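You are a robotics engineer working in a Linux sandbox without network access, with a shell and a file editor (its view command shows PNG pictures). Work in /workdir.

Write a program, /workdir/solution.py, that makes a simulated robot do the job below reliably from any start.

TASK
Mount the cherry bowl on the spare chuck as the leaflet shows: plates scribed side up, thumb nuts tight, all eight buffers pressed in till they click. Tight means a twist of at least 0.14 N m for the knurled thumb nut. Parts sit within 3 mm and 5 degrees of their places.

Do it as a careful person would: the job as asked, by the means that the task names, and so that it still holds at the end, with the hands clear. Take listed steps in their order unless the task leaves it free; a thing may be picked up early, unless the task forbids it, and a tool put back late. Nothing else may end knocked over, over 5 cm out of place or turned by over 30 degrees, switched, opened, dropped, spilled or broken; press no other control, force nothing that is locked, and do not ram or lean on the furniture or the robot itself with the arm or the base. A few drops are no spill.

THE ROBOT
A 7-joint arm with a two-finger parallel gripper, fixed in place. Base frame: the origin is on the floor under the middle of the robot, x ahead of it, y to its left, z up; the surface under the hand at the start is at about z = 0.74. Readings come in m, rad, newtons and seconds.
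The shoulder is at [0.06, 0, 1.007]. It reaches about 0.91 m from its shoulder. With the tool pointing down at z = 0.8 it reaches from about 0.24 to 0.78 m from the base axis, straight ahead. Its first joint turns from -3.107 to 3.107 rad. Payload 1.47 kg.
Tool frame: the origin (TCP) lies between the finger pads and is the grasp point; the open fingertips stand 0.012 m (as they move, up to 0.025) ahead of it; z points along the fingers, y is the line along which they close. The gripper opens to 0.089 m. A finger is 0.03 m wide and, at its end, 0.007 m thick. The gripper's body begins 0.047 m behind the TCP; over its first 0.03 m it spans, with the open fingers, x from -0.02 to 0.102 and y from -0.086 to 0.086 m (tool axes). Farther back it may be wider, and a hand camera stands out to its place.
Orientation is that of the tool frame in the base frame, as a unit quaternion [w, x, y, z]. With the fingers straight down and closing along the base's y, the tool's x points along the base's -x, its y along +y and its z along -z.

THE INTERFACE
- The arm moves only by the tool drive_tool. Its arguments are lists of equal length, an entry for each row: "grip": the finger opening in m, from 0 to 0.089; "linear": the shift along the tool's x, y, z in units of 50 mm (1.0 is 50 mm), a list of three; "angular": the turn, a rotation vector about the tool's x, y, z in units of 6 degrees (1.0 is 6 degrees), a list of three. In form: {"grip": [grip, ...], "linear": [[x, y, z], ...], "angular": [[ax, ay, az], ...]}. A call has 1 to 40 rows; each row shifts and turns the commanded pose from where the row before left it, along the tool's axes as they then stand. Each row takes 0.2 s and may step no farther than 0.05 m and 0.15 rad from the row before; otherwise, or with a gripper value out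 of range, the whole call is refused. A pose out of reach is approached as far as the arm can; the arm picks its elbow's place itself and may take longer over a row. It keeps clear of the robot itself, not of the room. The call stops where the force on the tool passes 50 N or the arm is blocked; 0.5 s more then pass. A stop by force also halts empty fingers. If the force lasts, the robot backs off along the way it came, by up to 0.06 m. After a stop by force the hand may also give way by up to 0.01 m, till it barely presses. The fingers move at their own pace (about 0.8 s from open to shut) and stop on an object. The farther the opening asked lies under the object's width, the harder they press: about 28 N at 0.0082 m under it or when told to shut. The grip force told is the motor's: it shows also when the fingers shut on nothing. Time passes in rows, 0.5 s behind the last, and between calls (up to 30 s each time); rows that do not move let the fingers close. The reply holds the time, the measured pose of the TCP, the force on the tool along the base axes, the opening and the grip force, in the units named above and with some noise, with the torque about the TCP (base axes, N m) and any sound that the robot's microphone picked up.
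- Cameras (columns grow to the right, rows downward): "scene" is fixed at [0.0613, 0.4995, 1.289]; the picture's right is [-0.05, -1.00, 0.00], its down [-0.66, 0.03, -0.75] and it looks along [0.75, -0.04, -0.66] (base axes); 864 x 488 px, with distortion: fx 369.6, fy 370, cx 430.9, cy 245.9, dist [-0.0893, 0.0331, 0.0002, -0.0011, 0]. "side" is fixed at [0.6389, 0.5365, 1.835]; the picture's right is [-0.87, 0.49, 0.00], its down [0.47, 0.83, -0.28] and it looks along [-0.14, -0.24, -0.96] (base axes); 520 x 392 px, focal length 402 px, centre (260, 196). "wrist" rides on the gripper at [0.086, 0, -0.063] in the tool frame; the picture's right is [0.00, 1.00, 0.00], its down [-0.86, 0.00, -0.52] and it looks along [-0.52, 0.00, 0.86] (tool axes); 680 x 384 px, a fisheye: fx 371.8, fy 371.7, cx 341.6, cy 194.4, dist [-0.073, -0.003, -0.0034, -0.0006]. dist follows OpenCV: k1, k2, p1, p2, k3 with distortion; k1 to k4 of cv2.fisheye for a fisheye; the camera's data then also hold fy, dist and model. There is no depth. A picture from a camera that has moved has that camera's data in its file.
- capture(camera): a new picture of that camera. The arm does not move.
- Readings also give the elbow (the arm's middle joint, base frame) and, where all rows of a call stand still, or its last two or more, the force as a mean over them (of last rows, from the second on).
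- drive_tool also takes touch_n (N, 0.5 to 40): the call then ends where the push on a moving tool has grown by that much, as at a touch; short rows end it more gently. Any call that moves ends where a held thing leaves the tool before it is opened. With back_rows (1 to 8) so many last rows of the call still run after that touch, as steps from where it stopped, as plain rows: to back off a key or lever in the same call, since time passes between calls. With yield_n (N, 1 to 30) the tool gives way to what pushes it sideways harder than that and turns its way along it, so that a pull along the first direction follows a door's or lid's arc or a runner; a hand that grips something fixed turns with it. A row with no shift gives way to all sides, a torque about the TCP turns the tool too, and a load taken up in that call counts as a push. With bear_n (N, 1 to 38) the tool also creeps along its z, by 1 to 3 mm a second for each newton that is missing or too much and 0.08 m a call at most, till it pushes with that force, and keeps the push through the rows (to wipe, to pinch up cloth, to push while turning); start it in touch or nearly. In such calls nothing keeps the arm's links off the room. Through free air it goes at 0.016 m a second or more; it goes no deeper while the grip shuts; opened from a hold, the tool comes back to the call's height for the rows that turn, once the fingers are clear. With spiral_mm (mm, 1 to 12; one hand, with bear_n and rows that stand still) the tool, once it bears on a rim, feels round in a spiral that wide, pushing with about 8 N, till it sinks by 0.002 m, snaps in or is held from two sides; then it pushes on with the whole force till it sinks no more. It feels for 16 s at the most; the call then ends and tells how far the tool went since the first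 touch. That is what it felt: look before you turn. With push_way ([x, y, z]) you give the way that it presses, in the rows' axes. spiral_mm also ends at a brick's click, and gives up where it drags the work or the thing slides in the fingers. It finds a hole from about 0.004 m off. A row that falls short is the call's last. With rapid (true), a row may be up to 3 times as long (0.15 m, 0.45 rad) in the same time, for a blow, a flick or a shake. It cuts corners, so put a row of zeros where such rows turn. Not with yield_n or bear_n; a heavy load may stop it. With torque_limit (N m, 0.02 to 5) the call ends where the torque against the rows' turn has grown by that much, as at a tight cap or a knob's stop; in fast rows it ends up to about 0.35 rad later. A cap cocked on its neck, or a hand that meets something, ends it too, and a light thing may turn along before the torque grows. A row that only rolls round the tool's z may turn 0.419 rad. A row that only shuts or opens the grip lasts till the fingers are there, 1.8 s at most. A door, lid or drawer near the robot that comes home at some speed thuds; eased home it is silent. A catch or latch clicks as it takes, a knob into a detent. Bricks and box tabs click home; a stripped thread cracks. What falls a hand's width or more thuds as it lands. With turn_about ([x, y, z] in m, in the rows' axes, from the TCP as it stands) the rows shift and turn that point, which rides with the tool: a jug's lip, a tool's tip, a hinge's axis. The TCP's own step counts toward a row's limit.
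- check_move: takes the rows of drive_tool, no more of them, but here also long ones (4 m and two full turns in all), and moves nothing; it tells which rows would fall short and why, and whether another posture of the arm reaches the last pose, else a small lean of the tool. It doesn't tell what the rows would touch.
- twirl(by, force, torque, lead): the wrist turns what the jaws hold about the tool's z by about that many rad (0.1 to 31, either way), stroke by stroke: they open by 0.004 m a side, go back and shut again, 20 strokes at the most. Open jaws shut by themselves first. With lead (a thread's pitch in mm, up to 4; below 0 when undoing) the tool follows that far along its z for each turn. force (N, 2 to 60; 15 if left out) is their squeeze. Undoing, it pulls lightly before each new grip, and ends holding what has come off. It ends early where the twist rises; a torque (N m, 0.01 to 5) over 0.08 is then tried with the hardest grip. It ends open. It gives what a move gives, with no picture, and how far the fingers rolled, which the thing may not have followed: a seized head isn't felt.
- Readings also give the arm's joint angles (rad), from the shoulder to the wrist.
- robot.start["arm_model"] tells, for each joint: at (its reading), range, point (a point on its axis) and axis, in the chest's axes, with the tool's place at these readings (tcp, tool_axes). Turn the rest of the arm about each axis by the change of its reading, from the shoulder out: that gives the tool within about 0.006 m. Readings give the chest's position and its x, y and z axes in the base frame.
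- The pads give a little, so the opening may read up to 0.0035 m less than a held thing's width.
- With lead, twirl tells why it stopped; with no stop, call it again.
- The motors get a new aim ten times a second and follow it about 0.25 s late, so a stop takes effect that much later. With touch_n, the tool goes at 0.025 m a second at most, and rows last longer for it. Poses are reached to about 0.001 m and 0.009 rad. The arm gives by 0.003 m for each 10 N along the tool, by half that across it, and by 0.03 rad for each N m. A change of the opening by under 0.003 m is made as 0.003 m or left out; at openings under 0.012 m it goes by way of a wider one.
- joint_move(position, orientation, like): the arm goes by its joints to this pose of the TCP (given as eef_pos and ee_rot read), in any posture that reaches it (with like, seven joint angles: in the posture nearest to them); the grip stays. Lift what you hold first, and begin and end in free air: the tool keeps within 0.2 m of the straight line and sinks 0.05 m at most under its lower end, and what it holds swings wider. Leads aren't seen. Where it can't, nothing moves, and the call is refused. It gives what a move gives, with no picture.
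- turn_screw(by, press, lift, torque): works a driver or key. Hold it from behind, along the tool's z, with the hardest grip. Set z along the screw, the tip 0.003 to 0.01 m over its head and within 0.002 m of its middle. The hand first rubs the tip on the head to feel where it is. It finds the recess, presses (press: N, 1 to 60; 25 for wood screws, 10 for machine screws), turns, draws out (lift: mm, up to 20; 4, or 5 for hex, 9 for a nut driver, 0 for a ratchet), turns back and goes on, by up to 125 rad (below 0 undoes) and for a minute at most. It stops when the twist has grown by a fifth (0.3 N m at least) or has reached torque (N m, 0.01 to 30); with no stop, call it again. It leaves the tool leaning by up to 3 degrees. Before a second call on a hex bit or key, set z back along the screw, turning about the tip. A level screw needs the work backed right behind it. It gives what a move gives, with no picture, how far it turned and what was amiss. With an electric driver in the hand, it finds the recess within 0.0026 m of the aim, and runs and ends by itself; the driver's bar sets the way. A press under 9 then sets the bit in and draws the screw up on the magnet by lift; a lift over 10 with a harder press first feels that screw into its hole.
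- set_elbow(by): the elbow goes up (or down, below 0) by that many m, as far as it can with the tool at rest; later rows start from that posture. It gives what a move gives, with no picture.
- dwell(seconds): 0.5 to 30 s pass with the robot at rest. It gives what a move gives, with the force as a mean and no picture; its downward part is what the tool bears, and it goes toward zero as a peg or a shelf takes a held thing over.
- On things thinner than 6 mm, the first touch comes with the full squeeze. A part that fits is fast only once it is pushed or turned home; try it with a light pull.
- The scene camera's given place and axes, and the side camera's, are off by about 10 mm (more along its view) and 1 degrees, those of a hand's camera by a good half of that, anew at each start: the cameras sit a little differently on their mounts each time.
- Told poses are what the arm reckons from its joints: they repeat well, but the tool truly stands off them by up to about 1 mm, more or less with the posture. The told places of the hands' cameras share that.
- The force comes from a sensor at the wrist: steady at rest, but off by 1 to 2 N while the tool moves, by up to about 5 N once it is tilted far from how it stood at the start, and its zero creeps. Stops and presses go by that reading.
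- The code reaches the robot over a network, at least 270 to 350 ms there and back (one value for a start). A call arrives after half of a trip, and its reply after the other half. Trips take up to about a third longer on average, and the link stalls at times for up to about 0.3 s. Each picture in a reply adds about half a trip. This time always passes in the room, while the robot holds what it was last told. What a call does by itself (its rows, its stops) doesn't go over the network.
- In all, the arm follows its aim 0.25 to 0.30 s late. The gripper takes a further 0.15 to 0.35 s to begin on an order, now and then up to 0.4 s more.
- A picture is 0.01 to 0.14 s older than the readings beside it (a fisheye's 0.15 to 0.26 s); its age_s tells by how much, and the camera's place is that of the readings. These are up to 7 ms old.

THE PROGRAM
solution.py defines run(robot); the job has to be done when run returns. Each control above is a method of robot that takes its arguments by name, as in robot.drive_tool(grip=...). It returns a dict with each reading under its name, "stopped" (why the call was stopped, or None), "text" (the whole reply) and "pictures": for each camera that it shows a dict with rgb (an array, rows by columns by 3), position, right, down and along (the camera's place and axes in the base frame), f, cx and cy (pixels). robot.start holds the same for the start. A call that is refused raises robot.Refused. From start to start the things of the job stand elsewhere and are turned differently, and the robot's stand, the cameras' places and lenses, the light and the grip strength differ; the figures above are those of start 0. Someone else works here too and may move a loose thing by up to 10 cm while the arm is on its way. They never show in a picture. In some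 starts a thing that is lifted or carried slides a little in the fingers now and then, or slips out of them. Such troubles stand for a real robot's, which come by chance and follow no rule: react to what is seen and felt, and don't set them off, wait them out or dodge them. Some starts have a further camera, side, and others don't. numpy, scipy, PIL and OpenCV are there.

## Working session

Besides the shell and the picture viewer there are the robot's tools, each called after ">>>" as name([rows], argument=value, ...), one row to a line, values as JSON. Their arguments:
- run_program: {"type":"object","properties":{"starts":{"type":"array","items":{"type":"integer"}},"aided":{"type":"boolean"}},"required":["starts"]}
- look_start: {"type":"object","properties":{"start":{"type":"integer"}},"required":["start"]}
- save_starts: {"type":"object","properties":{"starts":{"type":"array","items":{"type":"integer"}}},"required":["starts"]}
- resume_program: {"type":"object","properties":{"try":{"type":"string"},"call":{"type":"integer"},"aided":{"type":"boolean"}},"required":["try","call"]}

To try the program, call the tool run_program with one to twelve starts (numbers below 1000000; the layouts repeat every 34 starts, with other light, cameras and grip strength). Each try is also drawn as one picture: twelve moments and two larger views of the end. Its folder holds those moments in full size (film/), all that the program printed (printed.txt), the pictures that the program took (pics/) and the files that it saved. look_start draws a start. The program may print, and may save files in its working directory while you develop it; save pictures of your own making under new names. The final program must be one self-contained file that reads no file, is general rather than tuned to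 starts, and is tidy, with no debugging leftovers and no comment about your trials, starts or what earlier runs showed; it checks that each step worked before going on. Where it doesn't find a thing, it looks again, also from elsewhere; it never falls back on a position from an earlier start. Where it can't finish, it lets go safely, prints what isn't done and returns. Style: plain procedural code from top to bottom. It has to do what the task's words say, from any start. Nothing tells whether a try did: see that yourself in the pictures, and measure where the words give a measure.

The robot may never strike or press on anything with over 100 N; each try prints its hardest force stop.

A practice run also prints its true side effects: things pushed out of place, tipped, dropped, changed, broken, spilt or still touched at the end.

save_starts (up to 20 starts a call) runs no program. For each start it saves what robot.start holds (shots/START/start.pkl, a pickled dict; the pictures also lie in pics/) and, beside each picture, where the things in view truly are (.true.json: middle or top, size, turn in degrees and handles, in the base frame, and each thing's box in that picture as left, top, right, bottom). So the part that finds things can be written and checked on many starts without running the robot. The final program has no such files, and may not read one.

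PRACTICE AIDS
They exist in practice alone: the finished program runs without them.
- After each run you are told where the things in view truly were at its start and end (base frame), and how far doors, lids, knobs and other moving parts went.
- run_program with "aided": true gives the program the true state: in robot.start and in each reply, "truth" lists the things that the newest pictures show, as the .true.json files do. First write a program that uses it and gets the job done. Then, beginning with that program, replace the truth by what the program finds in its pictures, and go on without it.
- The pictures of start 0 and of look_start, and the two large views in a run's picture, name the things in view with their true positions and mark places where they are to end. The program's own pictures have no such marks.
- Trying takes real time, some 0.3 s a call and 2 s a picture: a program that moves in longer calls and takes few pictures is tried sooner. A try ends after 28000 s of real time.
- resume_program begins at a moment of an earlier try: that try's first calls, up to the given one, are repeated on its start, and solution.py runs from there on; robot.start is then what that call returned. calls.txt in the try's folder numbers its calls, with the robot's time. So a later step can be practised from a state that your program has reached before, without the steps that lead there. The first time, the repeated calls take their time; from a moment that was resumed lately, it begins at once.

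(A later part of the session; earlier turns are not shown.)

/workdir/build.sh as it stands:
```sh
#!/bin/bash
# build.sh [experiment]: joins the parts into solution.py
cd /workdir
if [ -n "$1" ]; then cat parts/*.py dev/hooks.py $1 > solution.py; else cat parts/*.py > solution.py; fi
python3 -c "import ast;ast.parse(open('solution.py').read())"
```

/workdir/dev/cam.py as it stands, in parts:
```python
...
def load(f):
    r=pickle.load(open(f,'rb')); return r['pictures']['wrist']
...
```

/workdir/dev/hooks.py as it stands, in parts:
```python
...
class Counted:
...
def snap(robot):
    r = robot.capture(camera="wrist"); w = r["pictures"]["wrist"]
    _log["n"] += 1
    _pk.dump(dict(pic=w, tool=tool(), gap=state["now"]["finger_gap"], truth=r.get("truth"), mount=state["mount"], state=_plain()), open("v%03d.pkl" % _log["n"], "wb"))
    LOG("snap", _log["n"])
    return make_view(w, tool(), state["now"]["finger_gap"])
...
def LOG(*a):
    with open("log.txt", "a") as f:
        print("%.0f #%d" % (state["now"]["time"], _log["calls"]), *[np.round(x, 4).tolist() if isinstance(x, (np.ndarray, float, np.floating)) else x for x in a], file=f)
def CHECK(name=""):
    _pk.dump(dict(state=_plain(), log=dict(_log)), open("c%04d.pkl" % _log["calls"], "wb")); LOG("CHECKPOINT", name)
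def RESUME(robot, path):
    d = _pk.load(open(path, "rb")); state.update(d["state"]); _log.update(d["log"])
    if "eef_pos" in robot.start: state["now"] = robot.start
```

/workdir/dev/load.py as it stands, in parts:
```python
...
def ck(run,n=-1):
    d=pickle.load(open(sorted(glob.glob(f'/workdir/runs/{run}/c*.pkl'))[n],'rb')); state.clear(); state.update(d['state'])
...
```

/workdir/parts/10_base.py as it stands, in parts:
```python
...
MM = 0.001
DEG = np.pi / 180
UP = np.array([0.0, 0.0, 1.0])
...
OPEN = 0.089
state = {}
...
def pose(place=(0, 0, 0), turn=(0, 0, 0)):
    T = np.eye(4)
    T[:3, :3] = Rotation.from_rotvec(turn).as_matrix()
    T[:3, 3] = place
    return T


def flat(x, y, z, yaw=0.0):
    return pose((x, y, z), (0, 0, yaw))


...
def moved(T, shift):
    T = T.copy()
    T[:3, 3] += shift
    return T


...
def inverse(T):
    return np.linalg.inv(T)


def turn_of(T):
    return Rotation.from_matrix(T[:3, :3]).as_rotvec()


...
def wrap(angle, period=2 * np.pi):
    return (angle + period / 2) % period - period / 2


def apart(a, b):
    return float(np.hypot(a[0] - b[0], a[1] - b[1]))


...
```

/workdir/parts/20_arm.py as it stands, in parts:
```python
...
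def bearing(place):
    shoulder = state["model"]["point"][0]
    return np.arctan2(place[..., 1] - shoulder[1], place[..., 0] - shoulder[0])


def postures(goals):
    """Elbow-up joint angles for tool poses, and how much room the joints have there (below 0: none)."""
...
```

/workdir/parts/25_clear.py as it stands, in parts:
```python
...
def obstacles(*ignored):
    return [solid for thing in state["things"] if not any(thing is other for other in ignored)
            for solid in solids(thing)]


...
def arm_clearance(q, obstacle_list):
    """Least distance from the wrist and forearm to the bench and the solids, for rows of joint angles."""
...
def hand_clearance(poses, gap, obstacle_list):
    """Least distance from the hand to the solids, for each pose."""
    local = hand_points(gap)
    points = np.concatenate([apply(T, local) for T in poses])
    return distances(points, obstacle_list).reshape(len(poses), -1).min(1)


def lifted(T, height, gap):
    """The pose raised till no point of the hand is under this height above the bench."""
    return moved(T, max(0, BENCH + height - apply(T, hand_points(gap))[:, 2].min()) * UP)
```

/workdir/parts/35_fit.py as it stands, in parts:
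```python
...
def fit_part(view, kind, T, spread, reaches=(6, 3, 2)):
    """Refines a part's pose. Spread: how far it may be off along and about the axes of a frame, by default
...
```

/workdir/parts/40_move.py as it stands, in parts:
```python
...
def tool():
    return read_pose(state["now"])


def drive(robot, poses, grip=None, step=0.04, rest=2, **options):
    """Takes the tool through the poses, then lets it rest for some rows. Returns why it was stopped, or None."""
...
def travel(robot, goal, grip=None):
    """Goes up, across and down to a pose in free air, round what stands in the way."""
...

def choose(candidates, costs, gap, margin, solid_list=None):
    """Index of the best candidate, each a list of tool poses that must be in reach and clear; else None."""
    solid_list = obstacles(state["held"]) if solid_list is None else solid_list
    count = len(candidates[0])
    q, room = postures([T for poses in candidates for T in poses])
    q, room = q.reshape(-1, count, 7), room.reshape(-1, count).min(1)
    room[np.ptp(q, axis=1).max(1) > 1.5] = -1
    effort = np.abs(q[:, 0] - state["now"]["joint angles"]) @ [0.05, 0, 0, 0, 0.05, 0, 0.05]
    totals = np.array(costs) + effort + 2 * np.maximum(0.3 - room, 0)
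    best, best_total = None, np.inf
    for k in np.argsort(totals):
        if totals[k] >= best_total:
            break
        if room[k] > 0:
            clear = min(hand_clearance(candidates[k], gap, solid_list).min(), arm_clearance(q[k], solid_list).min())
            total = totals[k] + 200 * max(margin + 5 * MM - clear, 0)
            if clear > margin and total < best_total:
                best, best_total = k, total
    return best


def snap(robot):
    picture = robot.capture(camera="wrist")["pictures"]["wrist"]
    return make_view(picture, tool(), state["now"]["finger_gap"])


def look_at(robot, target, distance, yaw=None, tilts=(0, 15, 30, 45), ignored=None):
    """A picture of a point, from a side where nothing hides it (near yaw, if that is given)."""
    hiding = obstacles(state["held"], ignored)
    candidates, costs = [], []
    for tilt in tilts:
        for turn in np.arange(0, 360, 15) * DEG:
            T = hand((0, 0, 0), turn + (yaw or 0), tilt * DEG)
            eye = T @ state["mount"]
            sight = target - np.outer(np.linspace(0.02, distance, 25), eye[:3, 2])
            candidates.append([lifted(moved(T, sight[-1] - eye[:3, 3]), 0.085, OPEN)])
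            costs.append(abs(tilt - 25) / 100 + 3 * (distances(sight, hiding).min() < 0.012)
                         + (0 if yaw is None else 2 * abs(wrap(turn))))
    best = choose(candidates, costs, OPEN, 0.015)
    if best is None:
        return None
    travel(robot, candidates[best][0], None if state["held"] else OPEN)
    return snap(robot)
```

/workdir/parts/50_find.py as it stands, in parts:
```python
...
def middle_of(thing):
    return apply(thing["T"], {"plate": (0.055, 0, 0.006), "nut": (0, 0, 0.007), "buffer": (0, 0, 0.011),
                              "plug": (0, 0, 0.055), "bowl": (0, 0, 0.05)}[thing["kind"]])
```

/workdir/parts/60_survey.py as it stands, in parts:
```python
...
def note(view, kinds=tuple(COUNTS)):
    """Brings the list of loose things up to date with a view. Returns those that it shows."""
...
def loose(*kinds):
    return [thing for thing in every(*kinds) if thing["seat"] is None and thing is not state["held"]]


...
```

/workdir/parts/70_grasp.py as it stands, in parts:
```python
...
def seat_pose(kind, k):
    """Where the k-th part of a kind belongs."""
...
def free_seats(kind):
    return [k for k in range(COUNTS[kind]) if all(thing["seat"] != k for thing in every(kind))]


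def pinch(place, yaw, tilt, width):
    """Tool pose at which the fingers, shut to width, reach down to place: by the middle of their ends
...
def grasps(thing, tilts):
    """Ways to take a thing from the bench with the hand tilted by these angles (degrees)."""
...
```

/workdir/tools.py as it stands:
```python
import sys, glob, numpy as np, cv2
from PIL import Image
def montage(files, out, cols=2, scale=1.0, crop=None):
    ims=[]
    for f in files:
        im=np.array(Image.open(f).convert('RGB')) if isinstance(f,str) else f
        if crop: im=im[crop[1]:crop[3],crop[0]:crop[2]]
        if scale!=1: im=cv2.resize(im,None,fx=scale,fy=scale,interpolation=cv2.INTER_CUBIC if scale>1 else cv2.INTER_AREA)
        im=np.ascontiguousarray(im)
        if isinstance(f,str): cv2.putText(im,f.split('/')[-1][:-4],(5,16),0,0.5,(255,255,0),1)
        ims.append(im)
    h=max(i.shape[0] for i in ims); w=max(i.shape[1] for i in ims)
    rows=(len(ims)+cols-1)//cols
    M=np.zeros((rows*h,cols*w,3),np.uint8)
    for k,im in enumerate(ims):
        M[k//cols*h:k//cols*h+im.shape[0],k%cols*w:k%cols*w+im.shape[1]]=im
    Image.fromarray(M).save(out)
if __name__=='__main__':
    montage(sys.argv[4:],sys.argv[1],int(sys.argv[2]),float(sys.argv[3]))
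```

```bash
cd /workdir && cat > dev/e5.py <<'E'
def run(robot):
    robot = Counted(robot)
    try:
        RESUME(robot, "/workdir/runs/010_start0/c0122.pkl")
        for trial in range(3):
            plans = []
            thing = sorted(loose("buffer"), key=lambda t: apart(middle_of(t), (0, 0)))[0]
            note(look_at(robot, middle_of(thing), 0.17, ignored=thing, tilts=(30, 45)))
            options = [(g, s, spin) for g in grasps(thing, [45, 50, 55, 60]) if g["cost"] < 1 for s in free_seats("buffer") if s in (2, 3, 4, 5) for spin in np.arange(0, 360, 15) * DEG]
            cands = [[g["tool"], seat_pose("buffer", s) @ flat(0, 0, 0.002, spin) @ inverse(thing["T"]) @ g["tool"]] for g, s, spin in options]
            t0 = _time.time()
            best = choose(cands, [g["cost"] for g, s, _ in options], 0.032, 0.001, obstacles(thing))
            if best is None:
                LOG("no plan"); thing["seat"] = -1; continue
            g, s, spin = options[best]
            LOG("plan", s, spin / DEG, np.arccos(-g["tool"][2, 2]) / DEG, _time.time() - t0)
            rel = inverse(thing["T"]) @ g["tool"]
            travel(robot, moved(g["tool"], 0.035 * UP), g["opening"])
            T, sc = fit_part(snap(robot), "buffer", thing["T"], (0.002, 0.002, 1e-5, 1e-4, 1e-4, 0.05))
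            LOG("refit", (T - thing["T"])[:3, 3] * 1000, turn_of(inverse(T) @ thing["T"]) / DEG, sc); thing["T"] = T
            G = T @ rel
            drive(robot, [G], touch_n=4)
            drive(robot, [], grip=0, rest=1)
            snap(robot)
            thing["in_hand"] = inverse(tool()) @ T; state["held"] = thing
            drive(robot, [moved(tool(), 0.04 * UP)])
            def measure():
                T0 = tool() @ thing["in_hand"]
                T, sc = fit_part(snap(robot), "buffer", T0, (0.001, 0.001, 0.001, 0.02, 0.02, 0.02))
                LOG("in hand", (inverse(T0) @ T)[:3, 3] * 1000, turn_of(inverse(T0) @ T) / DEG, sc)
            measure()
            thing["in_hand"][1, 3] = 0
            S = seat_pose("buffer", s) @ flat(0, 0, 0, spin)
            G = S @ inverse(thing["in_hand"])
            travel(robot, moved(G, 0.016 * UP))
            measure()
            CHECK("above")
            drive(robot, [moved(G, -0.002 * UP)], touch_n=4, step=0.003)
            LOG("left", (tool() - G)[:3, 3] * 1000)
            snap(robot)
            down = (tool()[:3, :3].T @ -UP).tolist()
            if tool()[2, 3] - G[2, 3] > 0.007:
                drive(robot, [], rest=5, bear_n=8, spiral_mm=3, push_way=down)
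                LOG("left", (tool() - G)[:3, 3] * 1000)
            if trial == 1:
                drive(robot, [moved(tool(), -0.008 * UP)], touch_n=25, step=0.002)
                LOG("left", (tool() - G)[:3, 3] * 1000)
                snap(robot)
            drive(robot, [], grip=g["opening"], rest=1)
            thing.update(T=S, seat=s); state["held"] = None
            snap(robot)
            drive(robot, [moved(tool(), 0.05 * UP)])
            P = pinch(S[:3, 3] + 0.022 * UP, bearing(S[:3, 3]), 0, 0)
            travel(robot, moved(P, 0.015 * UP), 0.0)
            CHECK("press")
            drive(robot, [moved(P, -0.002 * UP)], touch_n=3, step=0.003)
            LOG("press", (tool() - P)[:3, 3] * 1000)
            for k in range(6):
                drive(robot, [moved(tool(), -0.003 * UP)], step=0.002, rest=3)
                LOG("press", (tool() - P)[:3, 3] * 1000)
                if state["now"]["contact_force"][2] > 35: break
            drive(robot, [moved(P, 0.04 * UP)], grip=0.06)
            snap(robot)
            CHECK("buffer")
    except Exception:
        print(_tb.format_exc()[-600:])
E
./build.sh dev/e5.py
```

```text
(no output)
```

>>> resume_program(try="runs/010_start0", call=122)

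```text
start 0: the program ran to its end; ended at 675 s after 6 calls; force stops 0; side effects: none; picture: runs/011_start0/film.png
truly, at the start (base frame, m): quarter plate middle [0.447, 0.365, 0.746], turned -171.0 degrees; quarter plate middle [0.621, 0.415, 0.746], turned 91.0 degrees; quarter plate middle [0.382, 0.524, 0.746], turned 170.0 degrees; quarter plate middle [0.616, 0.629, 0.746], turned -44.0 degrees; padded support plug middle [0.429, 0.058, 0.775], turned 59.0 degrees; upturned cherry bowl middle [0.442, -0.078, 0.769], turned -168.0 degrees; knurled thumb nut middle [0.493, 0.477, 0.747], turned 128.0 degrees; knurled thumb nut middle [0.725, 0.403, 0.747], turned 126.0 degrees; knurled thumb nut middle [0.498, 0.523, 0.747], turned 138.0 degrees; knurled thumb nut middle [0.522, 0.593, 0.747], turned -39.0 degrees; rubber buffer middle [0.494, 0.096, 0.749], turned -119.0 degrees; rubber buffer middle [0.642, 0.176, 0.749], turned -118.0 degrees; rubber buffer middle [0.626, 0.124, 0.749], turned -9.0 degrees; rubber buffer middle [0.662, 0.026, 0.749], turned -27.0 degrees; rubber buffer middle [0.428, 0.13, 0.749], turned -111.0 degrees; rubber buffer middle [0.586, -0.204, 0.749], turned -140.0 degrees
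truly, at the end (base frame, m): quarter plate middle [0.452, 0.213, 0.812], turned 179.0 degrees; quarter plate middle [0.621, 0.415, 0.746], turned 91.0 degrees; quarter plate middle [0.505, 0.265, 0.812], turned 91.0 degrees; quarter plate middle [0.616, 0.629, 0.746], turned -44.0 degrees; padded support plug middle [0.429, 0.058, 0.775], turned 59.0 degrees; upturned cherry bowl middle [0.442, -0.078, 0.769], turned -168.0 degrees; knurled thumb nut middle [0.465, 0.212, 0.825], turned 102.0 degrees; knurled thumb nut middle [0.725, 0.403, 0.747], turned 126.0 degrees; knurled thumb nut middle [0.505, 0.252, 0.825], turned 41.0 degrees; knurled thumb nut middle [0.522, 0.593, 0.747], turned -39.0 degrees; rubber buffer middle [0.494, 0.096, 0.749], turned -119.0 degrees; rubber buffer middle [0.642, 0.176, 0.749], turned -118.0 degrees; rubber buffer middle [0.626, 0.124, 0.749], turned -9.0 degrees; rubber buffer middle [0.662, 0.026, 0.749], turned -27.0 degrees; rubber buffer middle [0.428, 0.13, 0.749], turned -111.0 degrees; rubber buffer middle [0.586, -0.204, 0.749], turned -140.0 degrees
```

```bash
cd /workdir && cat $(ls -d runs/* | tail -1)/log.txt | sed -e 's/; the commanded pose now[^]]*//' -e 's/ M \[[^]]*\]//' | cut -c1-300
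```

```text
648 #123    drive 28  [0.4154, 0.0864, 0.8434] F [0.1, 0.4, -0.3] gap 0.0888 0.1 q [0.1, -0.2, -0.1, 2.7, 0.9, 0.7, -2.0] 
656 #124 snap 47
656 #124 no plan
656 #125    drive 24  [0.5015, 0.0515, 0.8443] F [0.2, 0.4, -0.2] gap 0.0888 0.0 q [0.0, 0.2, -0.1, 2.2, 0.6, 1.0, -2.3] 
664 #126 snap 48
664 #126 no plan
664 #127    drive 33  [0.5823, -0.2484, 0.844] F [0.1, 0.4, -0.4] gap 0.0888 0.0 q [-0.4, 0.8, -0.3, 1.4, 0.6, 1.4, -2.4] 
674 #128 snap 49
674 #128 no plan
```

```bash
cd /workdir && cat > dev/t8.py <<'E'
exec(open('/workdir/dev/load.py').read())
ck('010_start0')
for th in loose('buffer'):
    gs=[g for g in grasps(th,[-25,0,15,30,45,52,60]) if g['cost']<1]
    P=[g['tool'] for g in gs]; q,room=postures(P); ob=obstacles(th)
    print(middle_of(th)[:2],'pin dir rel. bearing %4.0f'%(wrap(np.arctan2(-th['T'][1,2],-th['T'][0,2])-bearing(middle_of(th)))/DEG),' | '.join('%5.2f %3.0f %3.0f'%a for a in zip(room,hand_clearance(P,0.032,ob)*1000,arm_clearance(q,ob)*1000)))
th=loose('buffer')[0]
for s in (2,4):
  for tilt in (-25,0,15,30,45,52,60):
    g=grasps(th,[tilt])[0]
    P=[seat_pose('buffer',s)@flat(0,0,0.003,sp)@inverse(th['T'])@g['tool'] for sp in np.arange(0,360,30)*DEG]
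    q,room=postures(P); ob=obstacles(th)
    print(s,tilt,' | '.join('%4.1f %3.0f %3.0f'%a for a in zip(room,hand_clearance(P,0.032,ob)*1000,arm_clearance(q,ob)*1000)))
E
python3 dev/t8.py; python3 - <<'E'
import pickle
print(pickle.load(open('/workdir/shots/0/start.pkl','rb'))['arm_model']['range'])
E
```

```text
[ 0.5825 -0.2073] pin dir rel. bearing   63  1.00  25 113 |  0.59  49 150 |  0.46  52 147 |  0.51  54 132 |  0.58  56 105 |  0.47  58  88 |  0.36  60  68
[0.6662 0.0231] pin dir rel. bearing  151  0.15   7 120 |  0.26   5  85 |  0.16   7  49 | -1.00 -15   7 | -1.00 -45  -3 | -1.00 -60  -9 | -1.00 -75 -16
[0.4919 0.0925] pin dir rel. bearing   49  0.90 -19  54 |  0.39   9  89 |  0.22  14  80 |  0.31   2  67 |  0.33 -10  55 |  0.20 -12  35 |  0.08 -11  13
[0.4272 0.1264] pin dir rel. bearing   50  0.76 -19  47 |  0.32  -5  78 |  0.18  16  79 |  0.31   4  64 |  0.25  -8  52 |  0.13 -12  50 |  0.01 -12  40
[ 0.6868 -0.1359] pin dir rel. bearing  -57  0.15  16  96 |  0.77   9  76 |  0.57   1  79 |  0.53  -2  84 |  0.64  -4  81 |  0.62  -6  71 |  0.49  -8  50
[ 0.7551 -0.1418] pin dir rel. bearing    4 -1.00  -5  32 |  0.14  -7  30 |  0.48  -7  56 |  0.01  -7  80 | -0.45  -7  47 | -0.65  -4  12 | -0.87  -1 -25
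[0.631  0.1232] pin dir rel. bearing  159  0.04  -0  71 |  0.12   6 114 |  0.04   7  76 |  0.04   7  22 | -1.00 -20   0 | -1.00 -35  -7 | -1.00 -50 -15
[0.6402 0.1717] pin dir rel. bearing   45  0.34  11  74 |  0.68  16 102 |  0.41  13 104 |  0.33  13  99 |  0.46  13  87 |  0.48   9  70 |  0.33  -0  50
2 -25  0.6 -23 -79 |  0.5 -23 -79 | -1.0 -22 -73 | -1.0  -8 -43 | -1.0  -6 -41 | -1.0  -6 -43 | -1.0  -1 -63 |  0.4   1 -79 |  0.6  -1 -79 |  0.2  -6 -79 | -2.4  -5 -148 |  0.0 -20 -79
2 0  0.6 -16  -8 |  0.8 -16  16 |  0.1 -11 -30 | -1.0  -4   3 | -1.0  -2   6 | -1.0  -0  54 | -1.0  -0  42 |  0.7  -0  38 |  0.7  -0  38 |  0.1  -0  38 | -2.0  -4 -48 | -0.1  -6  14
2 15  0.6 -16  39 |  1.0 -16  45 |  0.3  -5  13 | -1.0  -6  25 | -1.0  -4  43 | -1.0  -4  82 |  0.0  -4  95 |  0.9  -4  95 |  0.8  -4  95 |  0.1  -4  95 | -1.7  -4  20 | -0.1  -4  46
2 30  0.7  -6  69 |  1.1  -6  69 |  0.6  -6  68 | -1.0  -6  53 | -1.0  -6  82 | -1.0  -6 112 |  0.3  -6 138 |  1.1  -2 138 |  0.8  -6 135 |  0.2  -6 117 | -1.2  -6  75 | -0.0  -6  72
2 45  0.7  -5 104 |  1.1  -3 114 |  0.9  -3 113 |  0.3  -5 109 | -0.0  -3 122 |  0.2  -3 137 |  0.7  -1 147 |  1.2   1 149 |  0.8  -3 143 |  0.4  -3 130 | -0.7  -3  88 |  0.3  -3 103
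2 52  0.6  -6 118 |  1.0  -1 124 |  1.1  -1 124 |  0.5  -6 121 |  0.3  -1 130 |  0.4  -1 142 |  0.9   2 150 |  1.1   4 152 |  0.7  -1 146 |  0.3  -1 136 | -0.5  -1  96 |  0.2  -1 117
2 60  0.5  -4 132 |  0.9   2 135 |  1.2   2 135 |  0.8  -4 133 |  0.6   2 139 |  0.7   2 147 |  1.2   5 153 |  1.0   6 154 |  0.6   2 150 |  0.2   2 143 | -0.2   2 118 |  0.1   2 132
4 -25 -1.0 -23 -59 | -1.0 -23 -54 | -1.0 -22 -66 |  0.2  -8 -79 |  0.5  -6 -79 |  0.6  -6 -79 |  0.3  -1 -79 | -2.6   1 -147 |  0.4  -4 -79 |  0.6  -6 -79 |  0.4  -6 -79 |  0.0 -20 -79
4 0 -1.0 -16 -10 | -1.0 -16 -16 | -1.0 -11   8 |  0.5  -4  38 |  0.8  -2  38 |  0.6  -0  38 |  0.1  -0  38 | -2.3  -0 -48 |  0.3  -4  36 |  0.7  -5 -20 |  0.7  -0  20 |  0.4  -1   4
4 15  0.1 -16  15 | -1.0 -16  23 |  0.2  -5  34 |  0.7  -6  60 |  1.0  -4  92 |  0.5  -4  95 |  0.0  -4  60 | -2.0  -4 -12 |  0.2  -4  57 |  0.6  -4  36 |  0.9  -4  69 |  0.6  -4  46
4 30  0.5  -6  69 |  0.3  -6  62 |  0.6  -6  66 |  0.9  -6  82 |  0.8  -6 105 |  0.4  -6 121 |  0.0  -6  60 | -1.5  -2  -7 |  0.2  -6  72 |  0.5  -6  71 |  1.0  -6  92 |  0.8  -6  92
4 45  0.9  -5 112 |  0.8  -3 101 |  0.9  -3 101 |  1.1  -5 108 |  0.8  -3 122 |  0.4  -3 115 |  0.3  -1  78 | -0.8   1  17 |  0.3  -3  81 |  0.5  -3 131 |  0.8  -3 130 |  1.1  -3 118
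4 52  1.0  -6 127 |  1.0  -1 117 |  1.1  -1 117 |  1.0  -6 120 |  0.7  -1 130 |  0.4  -1 115 |  0.2   2  82 | -0.5   4  24 |  0.3  -1  84 |  0.5  -1 128 |  0.8  -1 147 |  1.1  -1 140
4 60  1.2  -4 137 |  1.2   2 132 |  1.1   2 132 |  0.9  -4 133 |  0.7   2 139 |  0.4   2 116 |  0.1   5  79 | -0.2   6  49 |  0.2   2  86 |  0.5   2 127 |  0.7   2 148 |  1.0   2 145
[[-3.05433, 3.05433], [-2.02458, 2.05949], [-3.05433, 3.05433], [-0.05236, 3.15905], [-3.05433, 3.05433], [-1.65806, 3.10669], [-3.05433, 3.05433]]
```

```bash
cd /workdir && python3 - <<'E'
p='parts/40_move.py'; s=open(p).read()
a=s.index("def choose"); b=s.index("def snap")
s=s[:a]+'''def rate(poses, gap, margin, solid_list):
    """A cost for each tool pose, from its room in the joints and its clearance; infinite where either is lacking."""
    poses = np.array(poses)
    q, room = postures(poses)
    costs, reached = np.full(len(poses), np.inf), room > 0
    if reached.any():
        q, room = q[reached], room[reached]
        clear = np.minimum(hand_clearance(poses[reached], gap, solid_list), arm_clearance(q, solid_list) - 0.01)
        effort = np.abs(q - state["now"]["joint angles"]) @ [0.05, 0, 0, 0, 0.05, 0, 0.05]
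        costs[reached] = np.where(clear > margin, effort + 2 * np.maximum(0.3 - room, 0)
                                  + 200 * np.maximum(margin + 5 * MM - clear, 0), np.inf)
    return costs


'''+s[b:]
s=s.replace('''            candidates.append([lifted(moved(T, sight[-1] - eye[:3, 3]), 0.085, OPEN)])''','''            poses.append(lifted(moved(T, sight[-1] - eye[:3, 3]), 0.085, OPEN))''').replace("    candidates, costs = [], []\n","    poses, costs = [], []\n")
s=s.replace('''    best = choose(candidates, costs, OPEN, 0.015)
    if best is None:
        return None
    travel(robot, candidates[best][0], None if state["held"] else OPEN)''','''    costs = costs + rate(poses, OPEN, 0.015, obstacles(state["held"]))
    if costs.min() == np.inf:
        return None
    travel(robot, poses[costs.argmin()], None if state["held"] else OPEN)''')
open(p,'w').write(s)
p='dev/e5.py'; s=open(p).read()
a=s.index("            options = "); b=s.index('            LOG("plan"')
s=s[:a]+'''            t0 = _time.time(); best = (np.inf,)
            gs = grasps(thing, [45, 52, 60])[::2]
            for g, c in zip(gs, rate([g["tool"] for g in gs], 0.032, 0.001, obstacles(thing))):
                if c == np.inf: continue
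                opts = [(s, spin) for s in free_seats("buffer") if s in (2, 3, 4, 5) for spin in np.arange(0, 360, 15) * DEG]
                cs = c + rate([seat_pose("buffer", s) @ flat(0, 0, 0.002, spin) @ inverse(thing["T"]) @ g["tool"] for s, spin in opts], 0.032, 0.001, obstacles(thing))
                if cs.min() < best[0]: best = (cs.min(), g, *opts[cs.argmin()])
            if best[0] == np.inf:
                LOG("no plan"); thing["seat"] = -1; continue
            _, g, s, spin = best
'''+s[b:]
s=s.replace('''sorted(loose("buffer"), key=lambda t: apart(middle_of(t), (0, 0)))[0]''','''min(loose("buffer"), key=lambda t: apart(middle_of(t), [(0.58, -0.2), (0.64, 0.17), (0.49, 0.09)][trial]))''')
s=s.replace("[45, 52, 60]","[30, 45, 52, 60]").replace("0.032, 0.001, obstacles(thing))\n                if","0.032, -0.003 if trial == 2 else 0.001, obstacles(thing))\n                if")
open(p,'w').write(s)
E
./build.sh dev/e5.py
```

```text
(no output)
```

>>> resume_program(try="runs/010_start0", call=122)

```text
start 0: the program ran to its end; ended at 823 s after 61 calls; force stops 0; side effects: none; picture: runs/012_start0/film.png
truly, at the start (base frame, m): quarter plate middle [0.447, 0.365, 0.746], turned -171.0 degrees; quarter plate middle [0.621, 0.415, 0.746], turned 91.0 degrees; quarter plate middle [0.382, 0.524, 0.746], turned 170.0 degrees; quarter plate middle [0.616, 0.629, 0.746], turned -44.0 degrees; padded support plug middle [0.429, 0.058, 0.775], turned 59.0 degrees; upturned cherry bowl middle [0.442, -0.078, 0.769], turned -168.0 degrees; knurled thumb nut middle [0.493, 0.477, 0.747], turned 128.0 degrees; knurled thumb nut middle [0.725, 0.403, 0.747], turned 126.0 degrees; knurled thumb nut middle [0.498, 0.523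, 0.747], turned 138.0 degrees; knurled thumb nut middle [0.522, 0.593, 0.747], turned -39.0 degrees; rubber buffer middle [0.494, 0.096, 0.749], turned -119.0 degrees; rubber buffer middle [0.642, 0.176, 0.749], turned -118.0 degrees; rubber buffer middle [0.626, 0.124, 0.749], turned -9.0 degrees; rubber buffer middle [0.662, 0.026, 0.749], turned -27.0 degrees; rubber buffer middle [0.428, 0.13, 0.749], turned -111.0 degrees; rubber buffer middle [0.586, -0.204, 0.749], turned -140.0 degrees
truly, at the end (base frame, m): quarter plate middle [0.452, 0.213, 0.812], turned 179.0 degrees; quarter plate middle [0.621, 0.415, 0.746], turned 91.0 degrees; quarter plate middle [0.505, 0.265, 0.812], turned 91.0 degrees; quarter plate middle [0.616, 0.629, 0.746], turned -44.0 degrees; padded support plug middle [0.429, 0.058, 0.775], turned 59.0 degrees; upturned cherry bowl middle [0.442, -0.078, 0.769], turned -168.0 degrees; knurled thumb nut middle [0.465, 0.212, 0.825], turned 102.0 degrees; knurled thumb nut middle [0.725, 0.403, 0.747], turned 126.0 degrees; knurled thumb nut middle [0.505, 0.252, 0.825], turned 41.0 degrees; knurled thumb nut middle [0.522, 0.593, 0.747], turned -39.0 degrees; rubber buffer middle [0.494, 0.096, 0.749], turned -119.0 degrees; rubber buffer middle [0.477, 0.281, 0.824], turned 106.0 degrees; rubber buffer middle [0.626, 0.124, 0.749], turned -9.0 degrees; rubber buffer middle [0.662, 0.026, 0.749], turned -27.0 degrees; rubber buffer middle [0.428, 0.13, 0.749], turned -111.0 degrees; rubber buffer middle [0.533, 0.282, 0.824], turned 60.0 degrees
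```

```bash
cd /workdir && cat > L <<'E'
#!/bin/bash
d=${1:-$(ls -d /workdir/runs/* | tail -1)}; [ -d "$d" ] || d=$(ls -d /workdir/runs/$1*|tail -1)
sed -e 's/; the commanded pose[^]]*//' -e 's/ M \[[^]]*\]//' -e 's/: the force on the tool changed by as much as was asked/ TOUCH/' -e 's/ q \[[^]]*\]//' $d/log.txt | cut -c1-${W:-260}
E
chmod +x L; ./L
```

```text
648 #123    drive 24  [0.5861, -0.166, 0.8431] F [-0.1, 0.1, -0.1] gap 0.0888 0.2 
655 #124 snap 47
655 #124 plan 3 150.0 60.0 0.4771
655 #125    drive 23  [0.5175, -0.1667, 0.8854] F [0.0, 0.5, -0.3] gap 0.032 0.0 
664 #126    drive 23  [0.5694, -0.2169, 0.8021] F [0.4, 0.2, -0.1] gap 0.032 0.1 
669 #127 snap 48
669 #127 refit [0.0908, -0.3698, -0.0001] [0.696, -0.0001, 0.0] 0.7083
669 #128    drive 3 {'touch_n': 4} [0.5689, -0.2186, 0.7673] F [0.2, 0.1, -0.1] gap 0.032 0.0 
672 #129    drive 1  [0.5688, -0.2185, 0.7673] F [0.2, 0.0, -0.2] gap 0.018 28.2 
674 #130 snap 49
674 #131    drive 4  [0.5691, -0.2186, 0.8075] F [0.1, 0.1, -0.4] gap 0.018 27.8 
677 #132 snap 50
677 #132 in hand [6.081, -0.1571, -1.9672] [0.2866, -0.4113, 0.0019] 0.9118
677 #133    drive 33  [0.5943, 0.1164, 0.8881] F [0.7, 0.7, -0.8] gap 0.018 27.9 
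685 #134    drive 32  [0.5434, 0.2973, 0.8611] F [-0.2, 0.2, 0.0] gap 0.018 27.8 
692 #135 snap 51
692 #135 in hand [4.7894, 0.1958, -1.5226] [0.3841, 0.8221, 0.1056] 0.5152
692 #135 CHECKPOINT above
692 #136    drive 8 {'touch_n': 4} [0.5428, 0.2973, 0.8536] F [-0.8, 0.7, -0.5] gap 0.018 28.3 ["stopped in row 5 TOUCH]
695 #136 left [0.0972, 0.7518, 7.5872]
695 #137 snap 52
695 #138    drive 5 {'bear_n': 8, 'spiral_mm': 3, 'push_way': [0.498, -0.003, 0.867]} [0.5429, 0.2972, 0.847] F [-0.6, 0.4, 0.4] gap 0.018 27.7 ['the tool went since the first touch: [-0.0003, 0.0001, -0.0069]', 'stopped in row 5: it sank and bears again, or i
698 #138 left [0.1972, 0.6518, 0.9872]
698 #139    drive 1  [0.5429, 0.2971, 0.8469] F [-0.2, 0.3, -0.2] gap 0.0316 0.0 
700 #140 snap 53
700 #141    drive 4  [0.5429, 0.2973, 0.897] F [-0.4, 0.3, -0.3] gap 0.0316 0.0 
703 #142    drive 36  [0.5342, 0.2804, 0.879] F [-0.3, 0.2, -0.3] gap 0.0 23.0 
711 #142 CHECKPOINT press
711 #143    drive 8 {'touch_n': 3} [0.5328, 0.2814, 0.8649] F [-0.3, 0.3, 0.4] gap 0.0 22.5 ["stopped in row 7 TOUCH]
714 #143 press [-0.7207, 0.6804, 0.4414]
714 #144    drive 5  [0.5332, 0.2817, 0.8649] F [-1.9, -0.7, 4.7] gap 0.0 21.9 
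716 #144 press [-0.3207, 0.9804, 0.4414]
716 #145    drive 5  [0.5333, 0.2819, 0.8648] F [-3.6, -0.9, 9.3] gap 0.0 22.4 
718 #145 press [-0.2207, 1.1804, 0.3414]
718 #146    drive 5  [0.5336, 0.2821, 0.8644] F [-4.2, -1.9, 13.6] gap 0.0 22.4 
720 #146 press [0.0793, 1.3804, -0.0586]
720 #147    drive 5  [0.5333, 0.282, 0.8633] F [-7.9, -4.1, 18.0] gap 0.0 21.9 ['heard: snap']
721 #147 press [-0.2207, 1.2804, -1.1586]
721 #148    drive 5  [0.5333, 0.282, 0.8633] F [-10.3, -5.2, 22.8] gap 0.0 22.2 
723 #148 press [-0.2207, 1.2804, -1.1586]
723 #149    drive 5  [0.5333, 0.282, 0.8633] F [-12.7, -6.3, 27.6] gap 0.0 21.8 
725 #149 press [-0.2207, 1.2804, -1.1586]
725 #150    drive 4  [0.5336, 0.2801, 0.8872] F [-0.3, 0.2, -0.5] gap 0.06 0.0 
728 #151 snap 54
728 #151 CHECKPOINT buffer
728 #152    drive 19  [0.6046, 0.1937, 0.8438] F [-0.1, 0.2, -0.4] gap 0.0888 0.2 
734 #153 snap 55
734 #153 plan 2 195.0 52.0 0.2686
734 #154    drive 38  [0.6332, 0.1596, 0.8043] F [0.4, 0.2, -0.3] gap 0.0324 0.1 
745 #155 snap 56
745 #155 refit [-0.5158, -0.2013, -0.0005] [0.6542, -0.0002, 0.0] 0.7083
745 #156    drive 3 {'touch_n': 4} [0.6339, 0.1591, 0.7688] F [0.1, 0.2, -0.2] gap 0.0324 0.0 
748 #157    drive 1  [0.6339, 0.159, 0.7689] F [-0.1, 0.1, -0.1] gap 0.018 27.6 
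750 #158 snap 57
750 #159    drive 4  [0.6336, 0.159, 0.8086] F [0.1, 0.2, -0.5] gap 0.018 27.6 
753 #160 snap 58
753 #160 in hand [7.9222, 0.6913, -0.9279] [-0.9894, -2.103, 0.841] 0.8485
753 #161    drive 24  [0.4724, 0.3211, 0.8912] F [-0.1, 0.4, -0.8] gap 0.018 28.1 
759 #162    drive 24  [0.4712, 0.3001, 0.8598] F [-0.5, 0.3, -0.3] gap 0.018 28.0 
765 #163 snap 59
765 #163 in hand [4.5925, -0.3359, -0.3107] [-0.634, 0.3043, -0.0757] 0.5758
765 #163 CHECKPOINT above
765 #164    drive 9 {'touch_n': 4} [0.4716, 0.2999, 0.8502] F [-0.5, 0.3, -0.1] gap 0.018 27.9 ["stopped in row 5 TOUCH]
768 #164 left [-0.1532, -0.1104, 7.4674]
768 #165 snap 60
768 #166    drive 5 {'bear_n': 8, 'spiral_mm': 3, 'push_way': [0.622, -0.003, 0.783]} [0.4711, 0.3003, 0.8433] F [-1.9, -3.3, 9.1] gap 0.018 28.3 ['the tool went since the first touch: [-0.0008, 0.0, -0.0004]']
786 #166 left [-0.6532, 0.2896, 0.5674]
786 #167    drive 7 {'touch_n': 25} [0.471, 0.3001, 0.8421] F [-6.1, -7.6, 23.2] gap 0.018 27.5 ['heard: snap']
789 #167 left [-0.7532, 0.0896, -0.6326]
789 #168 snap 61
789 #169    drive 1  [0.4718, 0.3, 0.842] F [-0.3, 0.2, -0.3] gap 0.0316 0.2 
791 #170 snap 62
791 #171    drive 4  [0.4701, 0.3015, 0.8814] F [-0.3, 0.2, -0.2] gap 0.0316 0.0 
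794 #172    drive 18  [0.477, 0.2805, 0.8789] F [0.1, 0.2, -0.4] gap 0.0 22.5 
798 #172 CHECKPOINT press
798 #173    drive 8 {'touch_n': 3} [0.477, 0.2806, 0.8636] F [-0.2, 0.3, 0.3] gap 0.0 22.0 ["stopped in row 8 TOUCH]
800 #173 press [0.1165, -0.183, -0.8586]
800 #174    drive 5  [0.4771, 0.2807, 0.8636] F [-2.3, -1.3, 5.7] gap 0.0 22.5 
802 #174 press [0.2165, -0.083, -0.8586]
802 #175    drive 5  [0.4771, 0.2807, 0.8635] F [-4.9, -3.2, 11.0] gap 0.0 22.3 
804 #175 press [0.2165, -0.083, -0.9586]
804 #176    drive 5  [0.4771, 0.2807, 0.8635] F [-7.2, -4.9, 16.3] gap 0.0 22.1 
806 #176 press [0.2165, -0.083, -0.9586]
806 #177    drive 5  [0.4771, 0.2807, 0.8635] F [-9.5, -6.3, 21.9] gap 0.0 22.2 
808 #177 press [0.2165, -0.083, -0.9586]
808 #178    drive 5  [0.4771, 0.2807, 0.8635] F [-12.2, -7.9, 27.3] gap 0.0 22.2 
810 #178 press [0.2165, -0.083, -0.9586]
810 #179    drive 5  [0.4771, 0.2807, 0.8635] F [-14.6, -9.8, 32.9] gap 0.0 22.4 
812 #179 press [0.2165, -0.083, -0.9586]
812 #180    drive 4  [0.4768, 0.2806, 0.8863] F [-0.1, 0.3, -0.3] gap 0.0596 0.0 
814 #181 snap 63
814 #181 CHECKPOINT buffer
814 #182    drive 29  [0.5212, 0.0629, 0.8426] F [0.2, 0.2, -0.1] gap 0.0888 0.1 
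822 #183 snap 64
822 #183 no plan
```

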